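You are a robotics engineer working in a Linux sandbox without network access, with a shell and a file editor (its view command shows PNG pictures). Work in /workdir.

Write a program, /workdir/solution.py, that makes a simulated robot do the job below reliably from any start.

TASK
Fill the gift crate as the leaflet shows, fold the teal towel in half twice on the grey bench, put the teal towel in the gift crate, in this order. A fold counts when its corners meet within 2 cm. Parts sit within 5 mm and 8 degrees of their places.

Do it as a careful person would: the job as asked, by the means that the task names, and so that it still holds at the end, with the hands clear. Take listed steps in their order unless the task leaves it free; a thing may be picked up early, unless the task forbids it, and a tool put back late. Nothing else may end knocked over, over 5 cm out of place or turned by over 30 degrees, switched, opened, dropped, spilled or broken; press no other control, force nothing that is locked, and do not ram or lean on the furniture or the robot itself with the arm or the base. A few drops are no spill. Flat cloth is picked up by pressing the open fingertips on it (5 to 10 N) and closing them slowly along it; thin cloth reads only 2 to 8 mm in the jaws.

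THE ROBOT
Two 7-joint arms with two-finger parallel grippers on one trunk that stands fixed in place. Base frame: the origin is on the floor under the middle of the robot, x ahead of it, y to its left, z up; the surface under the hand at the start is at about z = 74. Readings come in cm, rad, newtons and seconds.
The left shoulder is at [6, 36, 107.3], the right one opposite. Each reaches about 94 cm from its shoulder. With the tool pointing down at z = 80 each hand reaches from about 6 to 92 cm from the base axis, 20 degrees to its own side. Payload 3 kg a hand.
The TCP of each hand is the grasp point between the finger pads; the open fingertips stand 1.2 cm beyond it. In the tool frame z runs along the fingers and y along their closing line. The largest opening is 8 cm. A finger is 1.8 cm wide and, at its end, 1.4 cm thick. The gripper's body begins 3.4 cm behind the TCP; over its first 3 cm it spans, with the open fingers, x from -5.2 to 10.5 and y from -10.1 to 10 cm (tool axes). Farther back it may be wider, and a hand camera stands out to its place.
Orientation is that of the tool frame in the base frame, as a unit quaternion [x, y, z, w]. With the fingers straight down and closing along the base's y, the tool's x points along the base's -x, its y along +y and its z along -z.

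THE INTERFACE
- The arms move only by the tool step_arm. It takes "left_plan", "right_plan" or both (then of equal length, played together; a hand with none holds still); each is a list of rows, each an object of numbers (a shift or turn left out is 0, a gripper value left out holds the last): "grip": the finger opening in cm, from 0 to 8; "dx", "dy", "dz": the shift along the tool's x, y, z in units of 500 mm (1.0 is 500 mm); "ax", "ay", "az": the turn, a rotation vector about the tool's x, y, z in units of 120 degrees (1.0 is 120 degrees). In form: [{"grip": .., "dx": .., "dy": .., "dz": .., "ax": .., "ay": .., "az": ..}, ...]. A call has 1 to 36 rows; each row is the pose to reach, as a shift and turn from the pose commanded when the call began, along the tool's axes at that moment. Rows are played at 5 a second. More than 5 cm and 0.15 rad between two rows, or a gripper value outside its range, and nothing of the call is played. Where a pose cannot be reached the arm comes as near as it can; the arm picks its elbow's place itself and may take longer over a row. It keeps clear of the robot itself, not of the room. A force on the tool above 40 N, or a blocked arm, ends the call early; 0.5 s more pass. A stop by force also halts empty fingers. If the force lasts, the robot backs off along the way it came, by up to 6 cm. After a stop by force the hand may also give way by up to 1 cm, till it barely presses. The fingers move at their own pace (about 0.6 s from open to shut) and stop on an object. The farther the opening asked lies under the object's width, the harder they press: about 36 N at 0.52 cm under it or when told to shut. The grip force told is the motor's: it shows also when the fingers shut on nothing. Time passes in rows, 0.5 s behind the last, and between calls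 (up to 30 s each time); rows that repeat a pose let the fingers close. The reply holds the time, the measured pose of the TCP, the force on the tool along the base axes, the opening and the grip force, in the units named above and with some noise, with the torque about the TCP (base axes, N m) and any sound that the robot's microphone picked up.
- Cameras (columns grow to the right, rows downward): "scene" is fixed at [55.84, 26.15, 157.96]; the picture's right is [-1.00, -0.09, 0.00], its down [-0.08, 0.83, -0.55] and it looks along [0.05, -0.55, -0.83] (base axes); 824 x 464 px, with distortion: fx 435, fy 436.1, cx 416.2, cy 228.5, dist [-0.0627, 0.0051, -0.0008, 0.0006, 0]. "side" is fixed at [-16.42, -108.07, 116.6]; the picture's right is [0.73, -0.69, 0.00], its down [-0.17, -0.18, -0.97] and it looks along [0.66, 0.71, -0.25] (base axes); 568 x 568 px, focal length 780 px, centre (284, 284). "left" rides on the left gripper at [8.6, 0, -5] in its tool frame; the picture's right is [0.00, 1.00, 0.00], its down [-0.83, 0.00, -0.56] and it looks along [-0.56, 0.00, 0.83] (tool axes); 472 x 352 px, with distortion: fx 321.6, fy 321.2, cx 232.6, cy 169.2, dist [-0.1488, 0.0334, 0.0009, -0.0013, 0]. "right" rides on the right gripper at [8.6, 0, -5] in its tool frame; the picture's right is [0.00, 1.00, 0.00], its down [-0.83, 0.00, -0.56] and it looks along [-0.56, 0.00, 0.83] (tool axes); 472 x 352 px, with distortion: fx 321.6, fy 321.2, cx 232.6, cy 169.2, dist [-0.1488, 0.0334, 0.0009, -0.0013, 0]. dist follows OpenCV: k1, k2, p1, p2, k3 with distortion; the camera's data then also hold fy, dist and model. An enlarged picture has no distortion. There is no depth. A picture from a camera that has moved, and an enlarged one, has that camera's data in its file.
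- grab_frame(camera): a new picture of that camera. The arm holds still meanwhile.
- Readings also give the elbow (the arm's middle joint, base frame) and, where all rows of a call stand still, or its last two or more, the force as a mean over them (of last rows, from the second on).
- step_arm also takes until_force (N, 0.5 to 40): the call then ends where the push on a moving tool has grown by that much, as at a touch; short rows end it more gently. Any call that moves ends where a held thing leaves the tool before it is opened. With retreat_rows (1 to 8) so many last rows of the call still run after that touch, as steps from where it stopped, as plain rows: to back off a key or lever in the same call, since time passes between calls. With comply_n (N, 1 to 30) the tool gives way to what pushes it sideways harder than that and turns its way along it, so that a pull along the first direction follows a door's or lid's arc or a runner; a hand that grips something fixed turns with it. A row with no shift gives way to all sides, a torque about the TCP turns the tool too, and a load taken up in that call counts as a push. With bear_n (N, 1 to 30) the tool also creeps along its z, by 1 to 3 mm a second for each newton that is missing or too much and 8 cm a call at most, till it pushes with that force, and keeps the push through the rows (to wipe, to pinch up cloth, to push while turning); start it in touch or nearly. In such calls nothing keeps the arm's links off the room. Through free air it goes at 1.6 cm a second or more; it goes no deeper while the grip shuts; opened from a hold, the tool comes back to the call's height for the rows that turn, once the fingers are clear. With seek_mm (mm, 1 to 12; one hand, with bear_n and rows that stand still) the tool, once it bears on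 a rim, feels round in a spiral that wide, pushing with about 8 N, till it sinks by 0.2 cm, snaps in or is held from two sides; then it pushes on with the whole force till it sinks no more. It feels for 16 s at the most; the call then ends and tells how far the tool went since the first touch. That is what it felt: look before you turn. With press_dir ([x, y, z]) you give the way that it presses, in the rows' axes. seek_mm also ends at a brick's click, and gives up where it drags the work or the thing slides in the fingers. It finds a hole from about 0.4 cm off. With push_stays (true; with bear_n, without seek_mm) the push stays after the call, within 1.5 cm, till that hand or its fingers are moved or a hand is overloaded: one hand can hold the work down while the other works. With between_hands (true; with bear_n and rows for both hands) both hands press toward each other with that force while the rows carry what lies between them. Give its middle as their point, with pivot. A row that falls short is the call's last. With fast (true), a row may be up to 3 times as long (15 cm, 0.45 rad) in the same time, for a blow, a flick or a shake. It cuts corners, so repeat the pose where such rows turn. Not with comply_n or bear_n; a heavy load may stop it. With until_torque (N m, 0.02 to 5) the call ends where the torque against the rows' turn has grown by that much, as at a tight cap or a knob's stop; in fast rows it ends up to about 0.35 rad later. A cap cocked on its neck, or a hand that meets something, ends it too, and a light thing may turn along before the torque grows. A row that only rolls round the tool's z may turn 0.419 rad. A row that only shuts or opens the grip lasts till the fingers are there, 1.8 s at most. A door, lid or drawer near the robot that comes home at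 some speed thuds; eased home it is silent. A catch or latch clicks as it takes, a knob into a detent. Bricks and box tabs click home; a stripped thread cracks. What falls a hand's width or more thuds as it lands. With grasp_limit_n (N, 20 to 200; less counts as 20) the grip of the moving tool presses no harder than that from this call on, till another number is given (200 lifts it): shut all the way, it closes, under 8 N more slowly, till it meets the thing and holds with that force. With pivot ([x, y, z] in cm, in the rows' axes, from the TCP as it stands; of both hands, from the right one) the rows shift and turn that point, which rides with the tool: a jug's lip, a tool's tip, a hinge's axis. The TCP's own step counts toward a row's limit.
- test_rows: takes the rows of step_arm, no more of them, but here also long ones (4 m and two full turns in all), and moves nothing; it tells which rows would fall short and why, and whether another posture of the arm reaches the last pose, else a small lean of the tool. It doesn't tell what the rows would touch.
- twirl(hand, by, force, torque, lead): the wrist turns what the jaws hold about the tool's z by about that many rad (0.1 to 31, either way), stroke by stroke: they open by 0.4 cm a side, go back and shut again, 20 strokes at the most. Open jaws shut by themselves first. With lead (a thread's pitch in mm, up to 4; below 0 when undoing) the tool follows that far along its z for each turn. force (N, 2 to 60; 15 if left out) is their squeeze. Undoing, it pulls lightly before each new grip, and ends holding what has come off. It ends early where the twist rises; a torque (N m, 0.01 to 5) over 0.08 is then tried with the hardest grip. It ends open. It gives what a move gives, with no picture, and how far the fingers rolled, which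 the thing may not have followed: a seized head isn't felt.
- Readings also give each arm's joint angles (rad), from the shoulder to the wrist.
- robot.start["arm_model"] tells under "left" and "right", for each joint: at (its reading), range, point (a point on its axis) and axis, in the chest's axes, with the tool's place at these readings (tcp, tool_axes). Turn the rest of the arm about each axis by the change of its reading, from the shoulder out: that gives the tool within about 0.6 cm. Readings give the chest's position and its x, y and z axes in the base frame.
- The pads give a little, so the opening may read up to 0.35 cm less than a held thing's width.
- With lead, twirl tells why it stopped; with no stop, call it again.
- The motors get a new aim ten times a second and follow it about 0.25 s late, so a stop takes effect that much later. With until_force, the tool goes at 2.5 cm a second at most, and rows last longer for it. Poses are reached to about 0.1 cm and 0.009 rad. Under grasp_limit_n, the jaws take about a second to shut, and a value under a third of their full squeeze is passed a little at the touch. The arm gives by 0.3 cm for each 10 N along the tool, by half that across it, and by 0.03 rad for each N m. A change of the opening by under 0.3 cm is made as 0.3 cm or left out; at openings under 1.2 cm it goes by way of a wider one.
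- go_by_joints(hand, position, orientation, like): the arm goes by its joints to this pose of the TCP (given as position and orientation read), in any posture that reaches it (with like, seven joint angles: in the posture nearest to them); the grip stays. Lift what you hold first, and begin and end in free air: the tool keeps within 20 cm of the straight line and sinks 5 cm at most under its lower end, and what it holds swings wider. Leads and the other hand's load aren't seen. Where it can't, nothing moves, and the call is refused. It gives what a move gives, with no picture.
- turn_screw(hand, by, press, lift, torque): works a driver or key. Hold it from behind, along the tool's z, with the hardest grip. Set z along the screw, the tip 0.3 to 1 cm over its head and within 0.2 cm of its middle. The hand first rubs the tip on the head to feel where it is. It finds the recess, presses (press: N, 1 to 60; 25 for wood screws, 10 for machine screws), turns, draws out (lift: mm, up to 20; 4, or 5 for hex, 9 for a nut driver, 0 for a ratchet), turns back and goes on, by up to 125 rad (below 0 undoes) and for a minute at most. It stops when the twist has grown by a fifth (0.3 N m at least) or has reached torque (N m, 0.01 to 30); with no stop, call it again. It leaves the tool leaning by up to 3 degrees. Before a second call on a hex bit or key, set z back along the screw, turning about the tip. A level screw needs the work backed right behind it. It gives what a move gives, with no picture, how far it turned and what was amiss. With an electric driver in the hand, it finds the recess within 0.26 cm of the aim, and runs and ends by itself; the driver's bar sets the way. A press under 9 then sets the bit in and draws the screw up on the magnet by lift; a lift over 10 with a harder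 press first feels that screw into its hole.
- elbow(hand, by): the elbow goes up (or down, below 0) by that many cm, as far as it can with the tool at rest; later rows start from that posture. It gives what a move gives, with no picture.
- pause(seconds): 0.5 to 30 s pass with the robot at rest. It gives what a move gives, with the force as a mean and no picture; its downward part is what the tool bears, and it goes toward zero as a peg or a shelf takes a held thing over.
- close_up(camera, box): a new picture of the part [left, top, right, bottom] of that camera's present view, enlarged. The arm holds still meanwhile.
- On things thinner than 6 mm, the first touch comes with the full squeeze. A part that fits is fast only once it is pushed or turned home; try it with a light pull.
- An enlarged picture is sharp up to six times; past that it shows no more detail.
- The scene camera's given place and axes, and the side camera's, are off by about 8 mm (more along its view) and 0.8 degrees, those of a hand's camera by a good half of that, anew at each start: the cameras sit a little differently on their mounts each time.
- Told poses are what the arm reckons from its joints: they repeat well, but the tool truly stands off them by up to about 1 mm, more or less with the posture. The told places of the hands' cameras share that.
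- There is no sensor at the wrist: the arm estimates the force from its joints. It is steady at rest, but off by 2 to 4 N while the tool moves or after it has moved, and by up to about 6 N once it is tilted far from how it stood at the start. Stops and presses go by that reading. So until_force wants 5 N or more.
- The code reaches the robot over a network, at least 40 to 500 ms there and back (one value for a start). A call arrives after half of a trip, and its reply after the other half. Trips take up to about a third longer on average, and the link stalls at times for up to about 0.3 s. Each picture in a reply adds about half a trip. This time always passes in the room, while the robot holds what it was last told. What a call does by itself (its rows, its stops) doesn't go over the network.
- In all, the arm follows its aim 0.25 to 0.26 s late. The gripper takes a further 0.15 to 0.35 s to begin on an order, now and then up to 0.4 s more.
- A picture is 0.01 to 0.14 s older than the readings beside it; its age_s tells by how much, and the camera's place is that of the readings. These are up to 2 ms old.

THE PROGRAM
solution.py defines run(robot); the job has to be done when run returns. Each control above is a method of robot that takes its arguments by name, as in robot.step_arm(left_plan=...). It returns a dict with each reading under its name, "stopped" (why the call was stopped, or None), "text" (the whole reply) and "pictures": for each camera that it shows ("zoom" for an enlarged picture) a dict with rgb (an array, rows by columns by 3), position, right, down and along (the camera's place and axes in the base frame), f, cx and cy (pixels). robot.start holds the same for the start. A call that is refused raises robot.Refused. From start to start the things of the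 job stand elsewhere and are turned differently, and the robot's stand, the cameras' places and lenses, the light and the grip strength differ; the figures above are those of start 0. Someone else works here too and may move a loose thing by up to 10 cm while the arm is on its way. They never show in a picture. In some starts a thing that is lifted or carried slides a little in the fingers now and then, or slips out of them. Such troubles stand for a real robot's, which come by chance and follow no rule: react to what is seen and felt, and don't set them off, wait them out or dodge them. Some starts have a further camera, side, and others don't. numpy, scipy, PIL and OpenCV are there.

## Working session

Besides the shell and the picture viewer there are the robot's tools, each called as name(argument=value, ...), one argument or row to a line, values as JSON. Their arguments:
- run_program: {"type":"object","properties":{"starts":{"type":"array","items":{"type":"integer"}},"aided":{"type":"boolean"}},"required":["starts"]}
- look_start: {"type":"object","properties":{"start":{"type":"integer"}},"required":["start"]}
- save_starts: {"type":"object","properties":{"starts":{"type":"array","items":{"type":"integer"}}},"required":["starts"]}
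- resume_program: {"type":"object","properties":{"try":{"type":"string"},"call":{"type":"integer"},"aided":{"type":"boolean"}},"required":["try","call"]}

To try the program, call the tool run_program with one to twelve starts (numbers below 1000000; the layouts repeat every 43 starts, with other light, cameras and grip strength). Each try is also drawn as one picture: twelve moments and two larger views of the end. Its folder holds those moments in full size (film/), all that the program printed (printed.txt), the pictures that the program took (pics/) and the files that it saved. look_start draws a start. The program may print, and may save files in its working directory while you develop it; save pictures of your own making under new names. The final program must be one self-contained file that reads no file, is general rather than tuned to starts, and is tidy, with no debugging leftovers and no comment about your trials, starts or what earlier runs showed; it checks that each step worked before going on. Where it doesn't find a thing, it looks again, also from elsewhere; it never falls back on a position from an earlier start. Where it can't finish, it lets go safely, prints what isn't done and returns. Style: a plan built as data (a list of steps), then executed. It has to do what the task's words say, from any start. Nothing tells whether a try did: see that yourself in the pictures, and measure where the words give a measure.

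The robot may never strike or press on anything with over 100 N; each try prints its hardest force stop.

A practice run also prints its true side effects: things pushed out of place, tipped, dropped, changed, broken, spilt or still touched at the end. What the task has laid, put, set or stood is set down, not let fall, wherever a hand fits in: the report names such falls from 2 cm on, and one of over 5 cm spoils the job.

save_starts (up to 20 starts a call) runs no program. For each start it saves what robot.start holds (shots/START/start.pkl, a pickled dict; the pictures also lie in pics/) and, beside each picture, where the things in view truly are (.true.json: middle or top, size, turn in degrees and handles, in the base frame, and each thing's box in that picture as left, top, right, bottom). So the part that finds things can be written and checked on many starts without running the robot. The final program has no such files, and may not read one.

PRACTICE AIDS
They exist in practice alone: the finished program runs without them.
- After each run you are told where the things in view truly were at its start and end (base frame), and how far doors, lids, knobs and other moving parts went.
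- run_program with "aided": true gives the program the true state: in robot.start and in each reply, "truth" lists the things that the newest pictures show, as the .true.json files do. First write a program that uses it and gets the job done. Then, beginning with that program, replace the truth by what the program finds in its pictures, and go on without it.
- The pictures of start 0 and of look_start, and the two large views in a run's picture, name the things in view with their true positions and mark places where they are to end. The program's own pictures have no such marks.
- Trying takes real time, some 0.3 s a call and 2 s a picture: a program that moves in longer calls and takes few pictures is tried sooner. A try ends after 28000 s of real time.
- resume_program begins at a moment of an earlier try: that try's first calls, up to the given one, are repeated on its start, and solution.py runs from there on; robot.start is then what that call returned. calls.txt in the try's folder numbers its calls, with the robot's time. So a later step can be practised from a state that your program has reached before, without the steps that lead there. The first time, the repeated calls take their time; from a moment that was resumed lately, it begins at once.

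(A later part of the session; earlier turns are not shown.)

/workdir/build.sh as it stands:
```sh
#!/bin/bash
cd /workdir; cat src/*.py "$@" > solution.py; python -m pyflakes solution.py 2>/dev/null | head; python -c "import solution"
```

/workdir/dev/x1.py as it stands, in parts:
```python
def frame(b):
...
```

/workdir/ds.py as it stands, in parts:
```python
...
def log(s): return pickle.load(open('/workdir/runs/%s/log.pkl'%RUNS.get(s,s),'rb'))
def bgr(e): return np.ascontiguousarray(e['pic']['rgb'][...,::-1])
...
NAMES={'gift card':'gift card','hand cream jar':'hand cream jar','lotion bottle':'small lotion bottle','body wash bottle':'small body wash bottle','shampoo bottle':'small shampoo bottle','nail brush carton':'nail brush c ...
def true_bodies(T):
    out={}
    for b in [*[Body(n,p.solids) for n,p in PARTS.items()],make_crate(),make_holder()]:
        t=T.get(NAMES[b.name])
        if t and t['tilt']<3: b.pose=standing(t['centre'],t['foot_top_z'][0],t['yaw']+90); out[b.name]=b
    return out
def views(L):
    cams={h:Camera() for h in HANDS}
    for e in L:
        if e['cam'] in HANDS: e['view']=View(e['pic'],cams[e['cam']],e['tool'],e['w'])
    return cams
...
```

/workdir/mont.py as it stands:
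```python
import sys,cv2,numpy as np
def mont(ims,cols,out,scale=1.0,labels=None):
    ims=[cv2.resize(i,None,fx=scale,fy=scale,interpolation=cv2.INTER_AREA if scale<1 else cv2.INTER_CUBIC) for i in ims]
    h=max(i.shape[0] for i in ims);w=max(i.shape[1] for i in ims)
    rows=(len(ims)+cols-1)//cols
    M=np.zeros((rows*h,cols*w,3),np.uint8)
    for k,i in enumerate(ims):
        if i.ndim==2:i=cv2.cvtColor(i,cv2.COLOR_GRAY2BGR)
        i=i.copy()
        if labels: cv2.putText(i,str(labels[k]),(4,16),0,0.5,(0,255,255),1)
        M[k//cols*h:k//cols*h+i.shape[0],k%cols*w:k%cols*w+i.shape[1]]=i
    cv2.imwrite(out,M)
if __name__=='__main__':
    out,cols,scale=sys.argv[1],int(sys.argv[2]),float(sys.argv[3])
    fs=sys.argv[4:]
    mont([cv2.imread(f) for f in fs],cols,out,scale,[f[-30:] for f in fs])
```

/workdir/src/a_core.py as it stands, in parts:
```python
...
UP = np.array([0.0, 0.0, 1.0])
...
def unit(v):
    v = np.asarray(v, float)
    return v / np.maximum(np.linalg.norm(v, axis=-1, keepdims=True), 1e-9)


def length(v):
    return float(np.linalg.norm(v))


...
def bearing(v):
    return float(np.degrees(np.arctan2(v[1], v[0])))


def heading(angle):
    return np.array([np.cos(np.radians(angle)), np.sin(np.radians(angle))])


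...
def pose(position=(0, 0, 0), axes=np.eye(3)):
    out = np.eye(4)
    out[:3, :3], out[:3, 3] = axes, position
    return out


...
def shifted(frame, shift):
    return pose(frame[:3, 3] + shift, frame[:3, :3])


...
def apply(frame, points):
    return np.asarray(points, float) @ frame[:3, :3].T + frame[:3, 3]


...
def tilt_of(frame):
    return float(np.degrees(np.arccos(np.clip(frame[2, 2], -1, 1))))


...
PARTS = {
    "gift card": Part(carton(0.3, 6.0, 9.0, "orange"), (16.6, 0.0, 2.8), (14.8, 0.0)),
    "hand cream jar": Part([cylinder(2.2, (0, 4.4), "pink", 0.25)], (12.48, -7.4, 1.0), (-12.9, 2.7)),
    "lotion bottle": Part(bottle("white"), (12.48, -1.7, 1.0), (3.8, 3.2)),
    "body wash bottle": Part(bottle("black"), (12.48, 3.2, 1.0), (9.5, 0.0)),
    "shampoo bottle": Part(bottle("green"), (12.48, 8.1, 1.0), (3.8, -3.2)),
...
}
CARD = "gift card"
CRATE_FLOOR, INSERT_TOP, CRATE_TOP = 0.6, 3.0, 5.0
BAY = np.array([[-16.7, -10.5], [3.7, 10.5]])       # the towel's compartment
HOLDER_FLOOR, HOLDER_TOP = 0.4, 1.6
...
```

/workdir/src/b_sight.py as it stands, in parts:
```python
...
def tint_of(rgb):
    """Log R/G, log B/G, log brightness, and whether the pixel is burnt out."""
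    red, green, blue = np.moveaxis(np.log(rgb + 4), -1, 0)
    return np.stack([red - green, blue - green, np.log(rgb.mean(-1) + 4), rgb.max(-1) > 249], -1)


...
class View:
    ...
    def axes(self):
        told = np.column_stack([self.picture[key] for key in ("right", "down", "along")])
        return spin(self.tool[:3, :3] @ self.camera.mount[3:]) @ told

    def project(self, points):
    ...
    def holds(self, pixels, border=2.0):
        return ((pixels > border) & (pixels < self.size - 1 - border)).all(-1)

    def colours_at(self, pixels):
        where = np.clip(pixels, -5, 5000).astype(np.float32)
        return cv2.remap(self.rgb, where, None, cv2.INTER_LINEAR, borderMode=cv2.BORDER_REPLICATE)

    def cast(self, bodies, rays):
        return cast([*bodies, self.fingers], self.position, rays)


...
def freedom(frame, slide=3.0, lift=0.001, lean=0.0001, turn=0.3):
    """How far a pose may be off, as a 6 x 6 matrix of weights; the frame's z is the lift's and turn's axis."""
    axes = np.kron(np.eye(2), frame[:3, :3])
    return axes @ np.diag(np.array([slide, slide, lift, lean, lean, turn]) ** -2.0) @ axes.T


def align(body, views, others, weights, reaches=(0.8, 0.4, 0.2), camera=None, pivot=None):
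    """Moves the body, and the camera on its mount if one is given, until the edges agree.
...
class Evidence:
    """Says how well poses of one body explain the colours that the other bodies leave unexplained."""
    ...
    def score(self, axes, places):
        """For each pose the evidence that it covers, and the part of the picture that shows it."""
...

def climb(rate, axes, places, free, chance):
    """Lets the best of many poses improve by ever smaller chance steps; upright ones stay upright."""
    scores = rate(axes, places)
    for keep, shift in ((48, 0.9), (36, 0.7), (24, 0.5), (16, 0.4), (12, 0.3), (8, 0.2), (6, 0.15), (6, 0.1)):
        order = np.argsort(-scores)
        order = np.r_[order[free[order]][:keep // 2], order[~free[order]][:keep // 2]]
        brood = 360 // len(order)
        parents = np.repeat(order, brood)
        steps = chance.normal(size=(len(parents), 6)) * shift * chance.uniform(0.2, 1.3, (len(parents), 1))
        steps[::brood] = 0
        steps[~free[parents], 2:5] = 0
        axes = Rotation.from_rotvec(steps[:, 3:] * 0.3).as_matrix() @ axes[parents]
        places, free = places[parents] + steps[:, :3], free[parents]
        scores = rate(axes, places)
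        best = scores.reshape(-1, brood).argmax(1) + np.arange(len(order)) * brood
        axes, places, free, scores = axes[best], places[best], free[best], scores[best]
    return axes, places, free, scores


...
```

View /workdir/v/a.png

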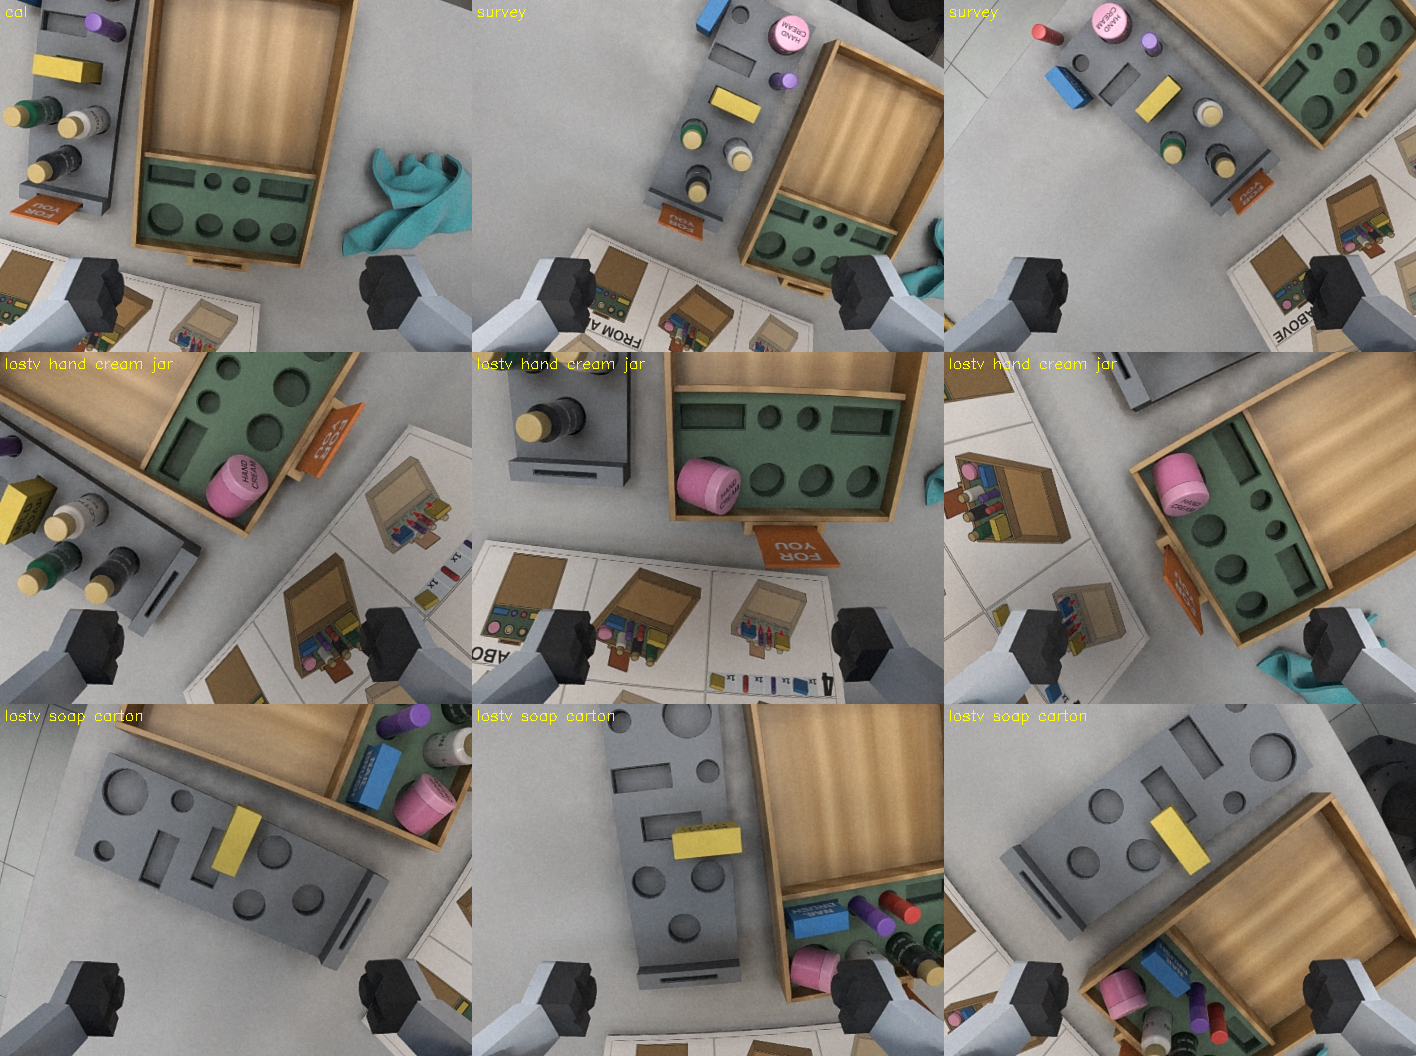

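```bash
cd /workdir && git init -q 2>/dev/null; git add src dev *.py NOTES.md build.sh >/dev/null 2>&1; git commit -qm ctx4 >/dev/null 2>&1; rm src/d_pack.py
cat >> src/b_sight.py <<'E'


def top_side(part, views, others):
    """Where the print or the paler cap lies, seen from the part's middle, in the part's axes."""
    heights = np.arange(0.3, part.height - 0.25, 0.08)
    if part.round:
        normals = np.array([np.append(heading(a), 0) for a in range(0, 360, 10)])
        feet = normals * part.half[0]
    else:
        across = np.arange(0.3 - part.half[1], part.half[1] - 0.25, 0.08)
        feet = np.array([(side * part.half[0], y, 0) for side, y in product((-1, 1), across)])
        normals = np.sign(feet) * (1, 0, 0)
    local = feet[:, None] + UP * heights[:, None]
    points, pull, seen = apply(part.pose, local), np.zeros(3), 1e-6
    for view in views:
        rays, pixels = unit(points - view.position), view.project(points)
        facing = -np.einsum("nmk,nk->nm", rays, normals @ part.pose[:3, :3].T)
        shown = view.cast([part, *others], rays.reshape(-1, 3))[2].reshape(facing.shape) == 0
        shown &= view.holds(pixels) & (facing > 0.25)
        tint = tint_of(view.colours_at(pixels)) - view.camera.grey
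        saturation = np.hypot(tint[..., 0], tint[..., 1])
        for line in np.flatnonzero(shown.mean(1) > 0.5):
            here = shown[line]
            paleness = 1 - saturation[line, here] / np.median(saturation[line, here])
            pull += (paleness - paleness.mean()) @ local[line, here] + paleness.sum() * feet[line] * (not part.round)
            seen += here.sum()
    return pull / seen
E
./build.sh; cat > t_u.py <<'E'
from ds import *
np.set_printoptions(suppress=True,precision=3,linewidth=170)
for s in ['028_start36','028_start0','028_start11',17,18,23,29]:
    L=log(s); cams=views(L); E=[e for e in L if e['tag']=='cal']; h=E[0]['cam']; B=true_bodies(L[7]['T']); c=B['gift crate']
    V=[e['view'] for e in L if e['cam']==h and e['tag'] in('first','cal','survey')]
    align(c,V,[],freedom(c.pose),(2,1,.5,.25,.25),cams[h]); out=[]
    for n,b in B.items():
        if n in PARTS and len(b.solids)==1:
            r=top_side(b,[L[6]['view'],L[7]['view']],[o for o in B.values() if o is not b]); out.append('%s %s'%(n[:5],r[1:]))
    print(s,' '.join(out))
E
python t_u.py
```

```text
028_start36 gift  [0.015 0.173] hand  [0. 0.] nail  [0. 0.] lip b [-0.   -0.51] scent [0. 0.] soap  [0. 0.]
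028_start0 gift  [0.014 0.193] hand  [0. 0.] nail  [0. 0.] lip b [0. 0.] scent [0. 0.] soap  [0. 0.]
028_start11 gift  [0.01  0.229] hand  [ 0.    -0.164] nail  [0. 0.] lip b [0. 0.] scent [0. 0.] soap  [0. 0.]
17 gift  [0.01  0.221] hand  [0. 0.] nail  [0.005 0.094] lip b [ 0.    -0.521] scent [0.    0.021] soap  [0. 0.]
18 gift  [-0.007  0.215] hand  [0. 0.] nail  [0. 0.] lip b [ 0.    -0.233] scent [0. 0.] soap  [0. 0.]
23 gift  [0.003 0.155] hand  [-0.    -0.006] nail  [0. 0.] lip b [-0.    -0.348] scent [0. 0.] soap  [0. 0.]
29 gift  [0.002 0.253] hand  [-0.    0.06] nail  [0. 0.] lip b [-0.    -0.138] scent [-0.    -0.107] soap  [0. 0.]
```

```bash
cd /workdir && cat > t_u.py <<'E'
from ds import *
np.set_printoptions(suppress=True,precision=3,linewidth=170)
ims=[]
for s in ['028_start36','028_start0','028_start11',17,18,23,29]:
    L=log(s); cams=views(L); E=[e for e in L if e['tag']=='cal']; h=E[0]['cam']; B=true_bodies(L[7]['T']); c=B['gift crate']
    V=[e['view'] for e in L if e['cam']==h and e['tag'] in('first','cal','survey')]
    align(c,V,[],freedom(c.pose),(2,1,.5,.25,.25),cams[h]); out=[]; done=set()
    for e in L:
        if e['tag'].startswith('hover') and e['tag'] not in done:
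            done.add(e['tag']); B=true_bodies(e['T']); n=e['tag'][6:]; b=B.get(n)
            if b is None or len(b.solids)>1: continue
            O=[o for o in B.values() if o is not b]
            align(b,[e['view']],O,freedom(b.pose))
            r=top_side(b,[e['view']],O); out.append('%s %s'%(n[:5],r[1:]))
            if b.round:
                x,y=e['view'].project(b.middle).astype(int); ims.append(cv2.resize(bgr(e)[max(0,y-60):y+60,x-50:x+50],(200,240)))
    print(s,' '.join(out))
mont(ims,7,'v/a.png')
E
python t_u.py
```

```text
028_start36 gift  [-0.006  0.155] hand  [0.   0.09] nail  [0. 0.] lip b [ 0.    -0.085] scent [0.    0.081] soap  [0. 0.]
028_start0 gift  [-0.009  0.15 ] hand  [-0.     0.096] nail  [0. 0.] lip b [0.    0.064] scent [0.   0.09] soap  [0. 0.]
028_start11 gift  [-0.011  0.151] hand  [-0.    -0.029] nail  [0. 0.] lip b [-0.     0.047] scent [ 0.    -0.002] soap  [0. 0.]
17 gift  [-0.009  0.144] hand  [-0.   0.1] nail  [0. 0.] scent [-0.     0.029] lip b [-0.    -0.202] soap  [0. 0.]
18 gift  [0.001 0.174] hand  [0.    0.107] nail  [0. 0.] scent [0.    0.045] lip b [ 0.    -0.134] soap  [0. 0.]
23 gift  [0. 0.] hand  [0.    0.101] nail  [0. 0.] scent [-0.    -0.025] lip b [ 0.    -0.242] soap  [0. 0.]
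29 gift  [-0.001  0.183] hand  [0.    0.097] nail  [0. 0.] scent [-0.     0.069] lip b [-0.    -0.089] soap  [0. 0.]
```

View /workdir/v/a.png

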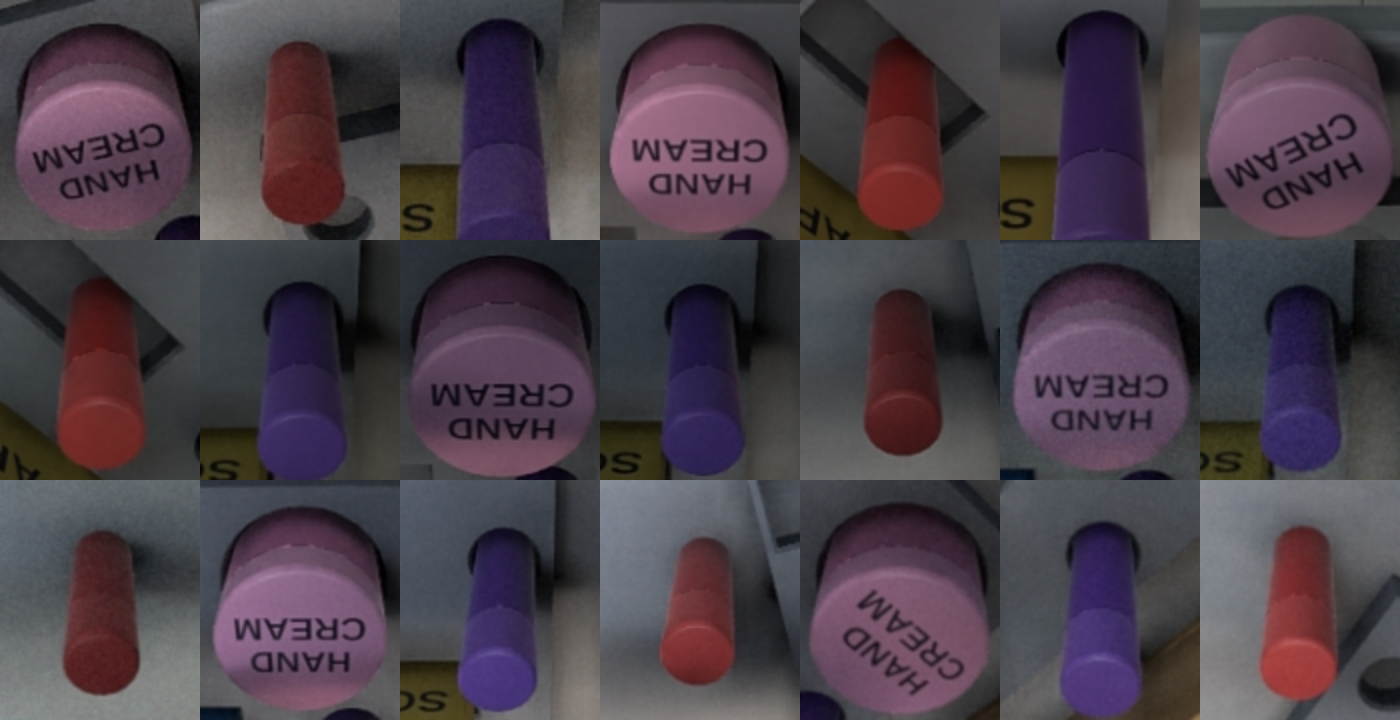

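```bash
cd /workdir && python - <<'E'
s=open('src/b_sight.py').read()
s=s[:s.index('def top_side')]+'''def surface_colours(part, feet, normals, heights, views, others):
    """Log colours along upright lines on the part, one line for each view that shows it; NaN where hidden."""
    points, lines = apply(part.pose, feet[:, None] + UP * heights[:, None]), []
    for view in views:
        rays, pixels = unit(points - view.position), view.project(points)
        facing = -np.einsum("nmk,nk->nm", rays, normals @ part.pose[:3, :3].T)
        shown = view.cast([part, *others], rays.reshape(-1, 3))[2].reshape(facing.shape) == 0
        shown &= view.holds(pixels) & (facing > 0.25)
        lines.append(np.where(shown[..., None], np.log(view.colours_at(pixels) + 4), np.nan))
    return np.array(lines)


def upturn(part, views, others):
    """The turn about the part's x that brings its paler cap, or its print, to the top of its frame."""
    heights = np.linspace(0.35, part.height - 0.35, round(part.height / 0.08))
    if part.round:
        normals = np.array([np.append(heading(a), 0) for a in range(0, 360, 10)])
        weakest = surface_colours(part, normals * part.half[0], normals, heights, views, others).min(-1)
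        seam, steps = np.abs(heights - part.height + SEAM[part.name]).argmin(), []
        for lines in (weakest, weakest[..., ::-1]):
            rises = [3 * (lines[..., k + 2] - lines[..., k - 2]) - (lines[..., k + 6] - lines[..., k - 6])
                     for k in range(seam - 2, seam + 3)]
            steps.append(max(np.nansum(rise) / (np.isfinite(rise).sum() + 4) for rise in rises))
        return 180 * (steps[1] > max(steps[0], 0.06)), steps
    across = np.arange(0.35 - part.half[1], part.half[1] - 0.3, 0.08)
    feet = np.array([(side * part.half[0], y, 0) for side, y in product((-1, 1), across)])
    level = surface_colours(part, feet, np.sign(feet) * (1, 0, 0), heights, views, others).mean(-1)
    edges = np.hypot(level[:, 2:, 1:-1] - level[:, :-2, 1:-1], level[:, 1:-1, 2:] - level[:, 1:-1, :-2])
    ink = np.nansum(np.clip(edges - 0.15, 0, 0.3), axis=0) / (np.isfinite(edges).sum(0) + 0.1)
    side, up = ink.mean(1) @ feet[1:-1, 1] / len(feet), ink.mean(0) @ (heights[1:-1] - part.height / 2) / len(heights)
    return 90 * round(bearing((up + 0.003, -side)) / 90), (side, up)
'''
open('src/b_sight.py','w').write(s)
s=open('src/a_core.py').read()
s=s.replace('CARD = "gift card"\n','CARD = "gift card"\nSEAM = {"hand cream jar": 1.1, "lip balm": 2.05, "scent roller": 2.0}       # below the top\n')
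open('src/a_core.py','w').write(s)
E
./build.sh; cat > t_u.py <<'E'
from ds import *
np.set_printoptions(suppress=True,precision=3,linewidth=170)
for s in ['028_start36','028_start0','028_start11',17,18,23,29]:
    L=log(s); cams=views(L); E=[e for e in L if e['tag']=='cal']; h=E[0]['cam']; B=true_bodies(L[7]['T']); c=B['gift crate']
    V=[e['view'] for e in L if e['cam']==h and e['tag'] in('first','cal','survey')]
    align(c,V,[],freedom(c.pose),(2,1,.5,.25,.25),cams[h]); out=[]; done=set()
    for i,e in enumerate(L):
        if e['tag'].startswith('hover') and e['tag'] not in done:
            done.add(e['tag']); B=true_bodies(e['T']); n=e['tag'][6:]; b=B.get(n)
            if b is None or len(b.solids)>1: continue
            O=[o for o in B.values() if o is not b]; W=[e['view']]+[x['view'] for x in L[max(3,i-4):i] if not b.round and x['cam']==h]
            align(b,[e['view']],O,freedom(b.pose))
            r=upturn(b,W,O); out.append('%s %d %s'%(n[:5],r[0],np.array(r[1])))
    print(s,' '.join(out))
E
python t_u.py
```

```text
028_start36 gift  0 [-0.     0.013] hand  0 [0.253 0.   ] nail  0 [0. 0.] lip b 0 [ 0.327 -0.017] scent 0 [0.552 0.03 ] soap  0 [0.005 0.038]
028_start0 gift  0 [-0.     0.014] hand  0 [0.181 0.   ] nail  0 [0.002 0.024] lip b 0 [0.464 0.033] scent 0 [0.553 0.053] soap  0 [0.005 0.038]
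028_start11 gift  0 [-0.     0.014] hand  0 [0.13  0.002] nail  0 [0. 0.] lip b 0 [0.394 0.029] scent 0 [ 0.363 -0.001] soap  0 [0.004 0.038]
17 gift  0 [-0.     0.017] hand  0 [0.292 0.   ] nail  0 [0. 0.] scent 0 [0.397 0.02 ] lip b 0 [0.163 0.028] soap  0 [-0.     0.039]
18 gift  0 [-0.     0.012] hand  0 [0.191 0.   ] nail  0 [0. 0.] scent 0 [0.293 0.12 ] lip b 0 [0.15  0.017] soap  90 [-0.006  0.   ]
23 gift  0 [0.    0.002] hand  0 [0.207 0.   ] nail  0 [0. 0.] scent 0 [ 0.36  -0.008] lip b 0 [0.12  0.007] soap  0 [-0.013  0.018]
29 gift  0 [-0.     0.013] hand  0 [0.274 0.   ] nail  0 [0. 0.] scent 0 [0.361 0.021] lip b 0 [0.169 0.026] soap  0 [0. 0.]
```

```bash
cd /workdir && python - <<'E'
s=open('src/b_sight.py').read()
s=s.replace("        return 180 * (steps[1] > max(steps[0], 0.06)), steps\n","        return 180 * (steps[1] > max(steps[0], 0.06))\n")
s=s.replace("    return 90 * round(bearing((up + 0.003, -side)) / 90), (side, up)\n","    return 90 * round(bearing((up + 0.006, -side)) / 90)\n")
s=s.replace('''def climb(rate''','''def agreement(body, views, others):
    """How well the colours bear the body's pose out, from -0.6 to 1, and how much of it the pictures show."""
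    scores = [Evidence(view, body, others).score(body.pose[None, :3, :3], body.pose[None, :3, 3]) for view in views]
    evidence, cover = np.sum(scores, axis=0)[:, 0]
    return evidence / max(cover, 1e-6), cover


def climb(rate''')
open('src/b_sight.py','w').write(s)
E
./build.sh; cat > t_v.py <<'E'
from ds import *
import time
from collections import defaultdict
np.set_printoptions(suppress=True,precision=2,linewidth=170)
R=defaultdict(list); rng=np.random.default_rng(0)
for s in ['028_start36','028_start0','028_start11','028_start42','028_start33',3,17,18,23,29]:
    L=log(s); cams=views(L); E=[e for e in L if e['tag']=='cal']; h=E[0]['cam']; B=true_bodies(L[7]['T']); c=B['gift crate']
    V=[e['view'] for e in L if e['cam']==h and e['tag'] in('first','cal','survey')]
    align(c,V,[],freedom(c.pose),(2,1,.5,.25,.25),cams[h])
    for i,e in enumerate(L):
        k=e['tag'].split()[0]
        if k in('hover','after') and e['cam']==h:
            B=true_bodies(e['T']); n=e['tag'][6:]; b=B.get(n)
            if b is None: continue
            O=[o for o in B.values() if o is not b]; W=[e['view']]; t=b.pose.copy()
            F=freedom(t) if k=='hover' else freedom(t,slide=.1,lift=1,turn=.05)
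            q=align(b,W,O,F); a=agreement(b,W,O); err=length((b.pose-t)[:3,3])
            b.pose=shifted(t,np.append(heading(rng.uniform(0,360))*rng.uniform(2,6),0) if k=='hover' else UP*-2); t2=b.pose; q2=align(b,W,O,F); a2=agreement(b,W,O)
            R[k,n].append((q,a[0],a[1],err,q2,a2[0]))
for k in sorted(R):
    x=np.array(R[k]); print(k,len(x),'true: share',np.sort(x[:,0])[:2],'agree',np.sort(x[:,1])[:2],'cover %.3f'%x[:,2].min(),'err',np.sort(x[:,3])[-2:],'| false',np.sort(x[:,4])[-2:],np.sort(x[:,5])[-2:])
E
time python t_v.py
```

```text
('after', 'body wash bottle') 10 true: share [0.58 0.59] agree [0.08 0.09] cover 0.046 err [0.22 0.33] | false [0.34 0.48] [0.14 0.21]
('after', 'gift card') 9 true: share [0.88 0.88] agree [0.65 0.69] cover 0.014 err [0.54 0.57] | false [0.82 0.95] [0.91 0.93]
('after', 'hand cream jar') 9 true: share [0.89 0.97] agree [0.92 0.97] cover 0.060 err [0.21 0.38] | false [1. 1.] [0.99 0.99]
('after', 'lip balm') 10 true: share [0.85 0.89] agree [0.66 0.67] cover 0.021 err [0.23 0.35] | false [0.71 0.73] [0.9  0.94]
('after', 'lotion bottle') 8 true: share [0.79 0.83] agree [0.4 0.5] cover 0.046 err [0.14 0.18] | false [0.88 0.91] [0.63 0.66]
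('after', 'nail brush carton') 10 true: share [0.91 0.94] agree [0.93 1.  ] cover 0.041 err [0.24 0.29] | false [1. 1.] [1. 1.]
('after', 'scent roller') 10 true: share [0.66 0.84] agree [0.54 0.76] cover 0.027 err [0.21 0.37] | false [0.78 0.78] [0.89 0.9 ]
('after', 'shampoo bottle') 10 true: share [0.72 0.77] agree [0.49 0.52] cover 0.047 err [0.25 0.3 ] | false [0.85 0.87] [0.65 0.67]
('after', 'soap carton') 9 true: share [0.88 0.95] agree [0.86 0.97] cover 0.045 err [0.25 0.35] | false [0.99 0.99] [1. 1.]
('hover', 'body wash bottle') 10 true: share [0.85 0.89] agree [0.29 0.51] cover 0.052 err [0.22 0.29] | false [0.34 0.39] [-0.09 -0.02]
('hover', 'gift card') 10 true: share [0.98 0.99] agree [0.61 0.64] cover 0.012 err [0.21 2.14] | false [0.15 0.23] [0.   0.02]
('hover', 'hand cream jar') 10 true: share [0.9  0.91] agree [0.99 1.  ] cover 0.070 err [0.22 0.35] | false [0.14 0.15] [0.38 0.45]
('hover', 'lip balm') 10 true: share [0.98 0.99] agree [0.82 0.84] cover 0.025 err [0.19 0.29] | false [0. 1.] [-0.09  0.95]
('hover', 'lotion bottle') 10 true: share [0.89 0.91] agree [-0.06  0.19] cover 0.052 err [0.2  0.35] | false [0.3  0.36] [-0.32 -0.28]
('hover', 'nail brush carton') 10 true: share [0.95 0.96] agree [0.94 0.96] cover 0.046 err [0.17 0.23] | false [0.05 0.36] [-0.18  1.  ]
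('hover', 'scent roller') 10 true: share [0.99 0.99] agree [0.76 0.84] cover 0.032 err [0.23 0.43] | false [0.17 0.7 ] [-0.01  0.76]
('hover', 'shampoo bottle') 10 true: share [0.73 0.75] agree [0.59 0.61] cover 0.053 err [0.23 0.28] | false [0.03 0.13] [-0.53 -0.06]
('hover', 'soap carton') 10 true: share [0.97 1.  ] agree [0.98 1.  ] cover 0.054 err [0.22 0.29] | false [0.   0.88] [-0.49  1.  ]
real	0m30.534s
user	0m30.407s
sys	0m0.276s
```

```bash
cd /workdir && cat > t_v.py <<'E'
from ds import *
np.set_printoptions(suppress=True,precision=2,linewidth=170)
for s in ['028_start36','028_start0','028_start11','028_start42','028_start33',3,17,18,23,29]:
    L=log(s); cams=views(L); E=[e for e in L if e['tag']=='cal']; h=E[0]['cam']; B=true_bodies(L[7]['T']); c=B['gift crate']
    V=[e['view'] for e in L if e['cam']==h and e['tag'] in('first','cal','survey')]
    align(c,V,[],freedom(c.pose),(2,1,.5,.25,.25),cams[h]); H=[];C=[];I=[]
    for i,e in enumerate(L):
        k=e['tag'].split()[0]
        if k in('hover','over') and e['cam']==h:
            B=true_bodies(e['T']); n=e['tag'].split(' ',1)[1]; b=B.get(n)
            if b is None: continue
            O=[o for o in B.values() if o is not b]; W=[e['view']]; t=b.pose.copy(); R=e['tool'][:3,:3]
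            if k=='hover':
                q=align(b,W,O,freedom(t)); H.append(((b.pose-t)[:3,3]@R)[:2])
                if length(H[-1])>.5: print('  odd',s,n,H[-1],q,e['t'],e['T'][NAMES[n]]['centre'],L[7]['T'][NAMES[n]]['centre'])
            else:
                c=B['gift crate']; tc=c.pose.copy(); q=align(c,W,[o for o in B.values() if o is not c],freedom(tc,slide=.5,turn=.03)); dc=apply(c.pose,PARTS[n].seat)-apply(tc,PARTS[n].seat); c.pose=tc
                F=np.kron(np.eye(2),R); F=F@np.diag(np.array([.3,.05,1,.005,.05,.005])**-2.)@F.T
                q2=align(b,W,O,F,pivot=e['tool'][:3,3]); db=(b.pose-t)[:3,3]
                C.append([*(dc@R)[:2],q]); I.append([*(db@R),q2,tilt_of(b.pose)])
    f=lambda x:'%s±%s'%(np.mean(x,0),np.std(x,0))
    print(s,'hover',f(H),'crate',f(C),'\n      inhand',f(I),'min q',np.min(I,0)[3].round(2))
E
time python t_v.py
```

```text
028_start36 hover [-0.    0.08]±[0.02 0.06] crate [-0.01  0.13  0.7 ]±[0.04 0.06 0.11] 
      inhand [ 0.02  0.11 -0.08  0.8   0.48]±[0.16 0.06 0.22 0.21 0.31] min q 0.34
028_start0 hover [ 0.05 -0.08]±[0.08 0.1 ] crate [ 0.1  -0.09  0.85]±[0.1  0.09 0.07] 
      inhand [ 0.03 -0.07  0.08  0.8   0.43]±[0.1  0.09 0.2  0.27 0.18] min q 0.16
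028_start11 hover [-0.12  0.  ]±[0.06 0.02] crate [-0.08 -0.01  0.78]±[0.08 0.06 0.09] 
      inhand [-0.06  0.01 -0.02  0.84  0.25]±[0.12 0.05 0.2  0.22 0.13] min q 0.3
028_start42 hover [-0.06  0.01]±[0.03 0.05] crate [-0.01  0.06  0.77]±[0.03 0.06 0.11] 
      inhand [-0.06  0.04 -0.    0.8   0.44]±[0.13 0.05 0.16 0.2  0.4 ] min q 0.43
  odd 028_start33 gift card [ 1.95 -0.02] 0.9873417721518988 23.4 [90.8, 27.9, 78.9] [90.8, 27.9, 78.9]
028_start33 hover [-0.06 -0.02]±[0.71 0.04] crate [-0.3   0.06  0.75]±[0.03 0.07 0.09] 
      inhand [-0.19  0.01 -0.1   0.78  0.61]±[0.15 0.03 0.26 0.26 0.33] min q 0.18
3 hover [-0.07  0.16]±[0.05 0.05] crate [-0.06  0.16  0.86]±[0.09 0.06 0.08] 
      inhand [-0.04  0.12 -0.07  0.87  0.47]±[0.14 0.05 0.06 0.19 0.28] min q 0.52
17 hover [-0.14  0.02]±[0.05 0.04] crate [-0.1  -0.    0.72]±[0.08 0.09 0.18] 
      inhand [-0.11 -0.   -0.05  0.82  0.46]±[0.07 0.05 0.08 0.24 0.53] min q 0.27
18 hover [-0.11  0.1 ]±[0.07 0.05] crate [-0.06  0.06  0.75]±[0.02 0.04 0.06] 
      inhand [-0.15  0.04 -0.05  0.83  0.59]±[0.15 0.04 0.07 0.26 0.76] min q 0.25
23 hover [-0.01  0.12]±[0.09 0.01] crate [-0.06 -0.01  0.73]±[0.04 0.06 0.15] 
      inhand [-0.14  0.02 -0.01  0.76  0.5 ]±[0.13 0.03 0.08 0.24 0.67] min q 0.25
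29 hover [-0.1  -0.01]±[0.05 0.04] crate [-0.03  0.01  0.81]±[0.05 0.02 0.08] 
      inhand [-0.12  0.   -0.03  0.85  0.52]±[0.17 0.05 0.08 0.19 0.65] min q 0.46
real	0m31.990s
user	0m31.900s
sys	0m0.231s
```

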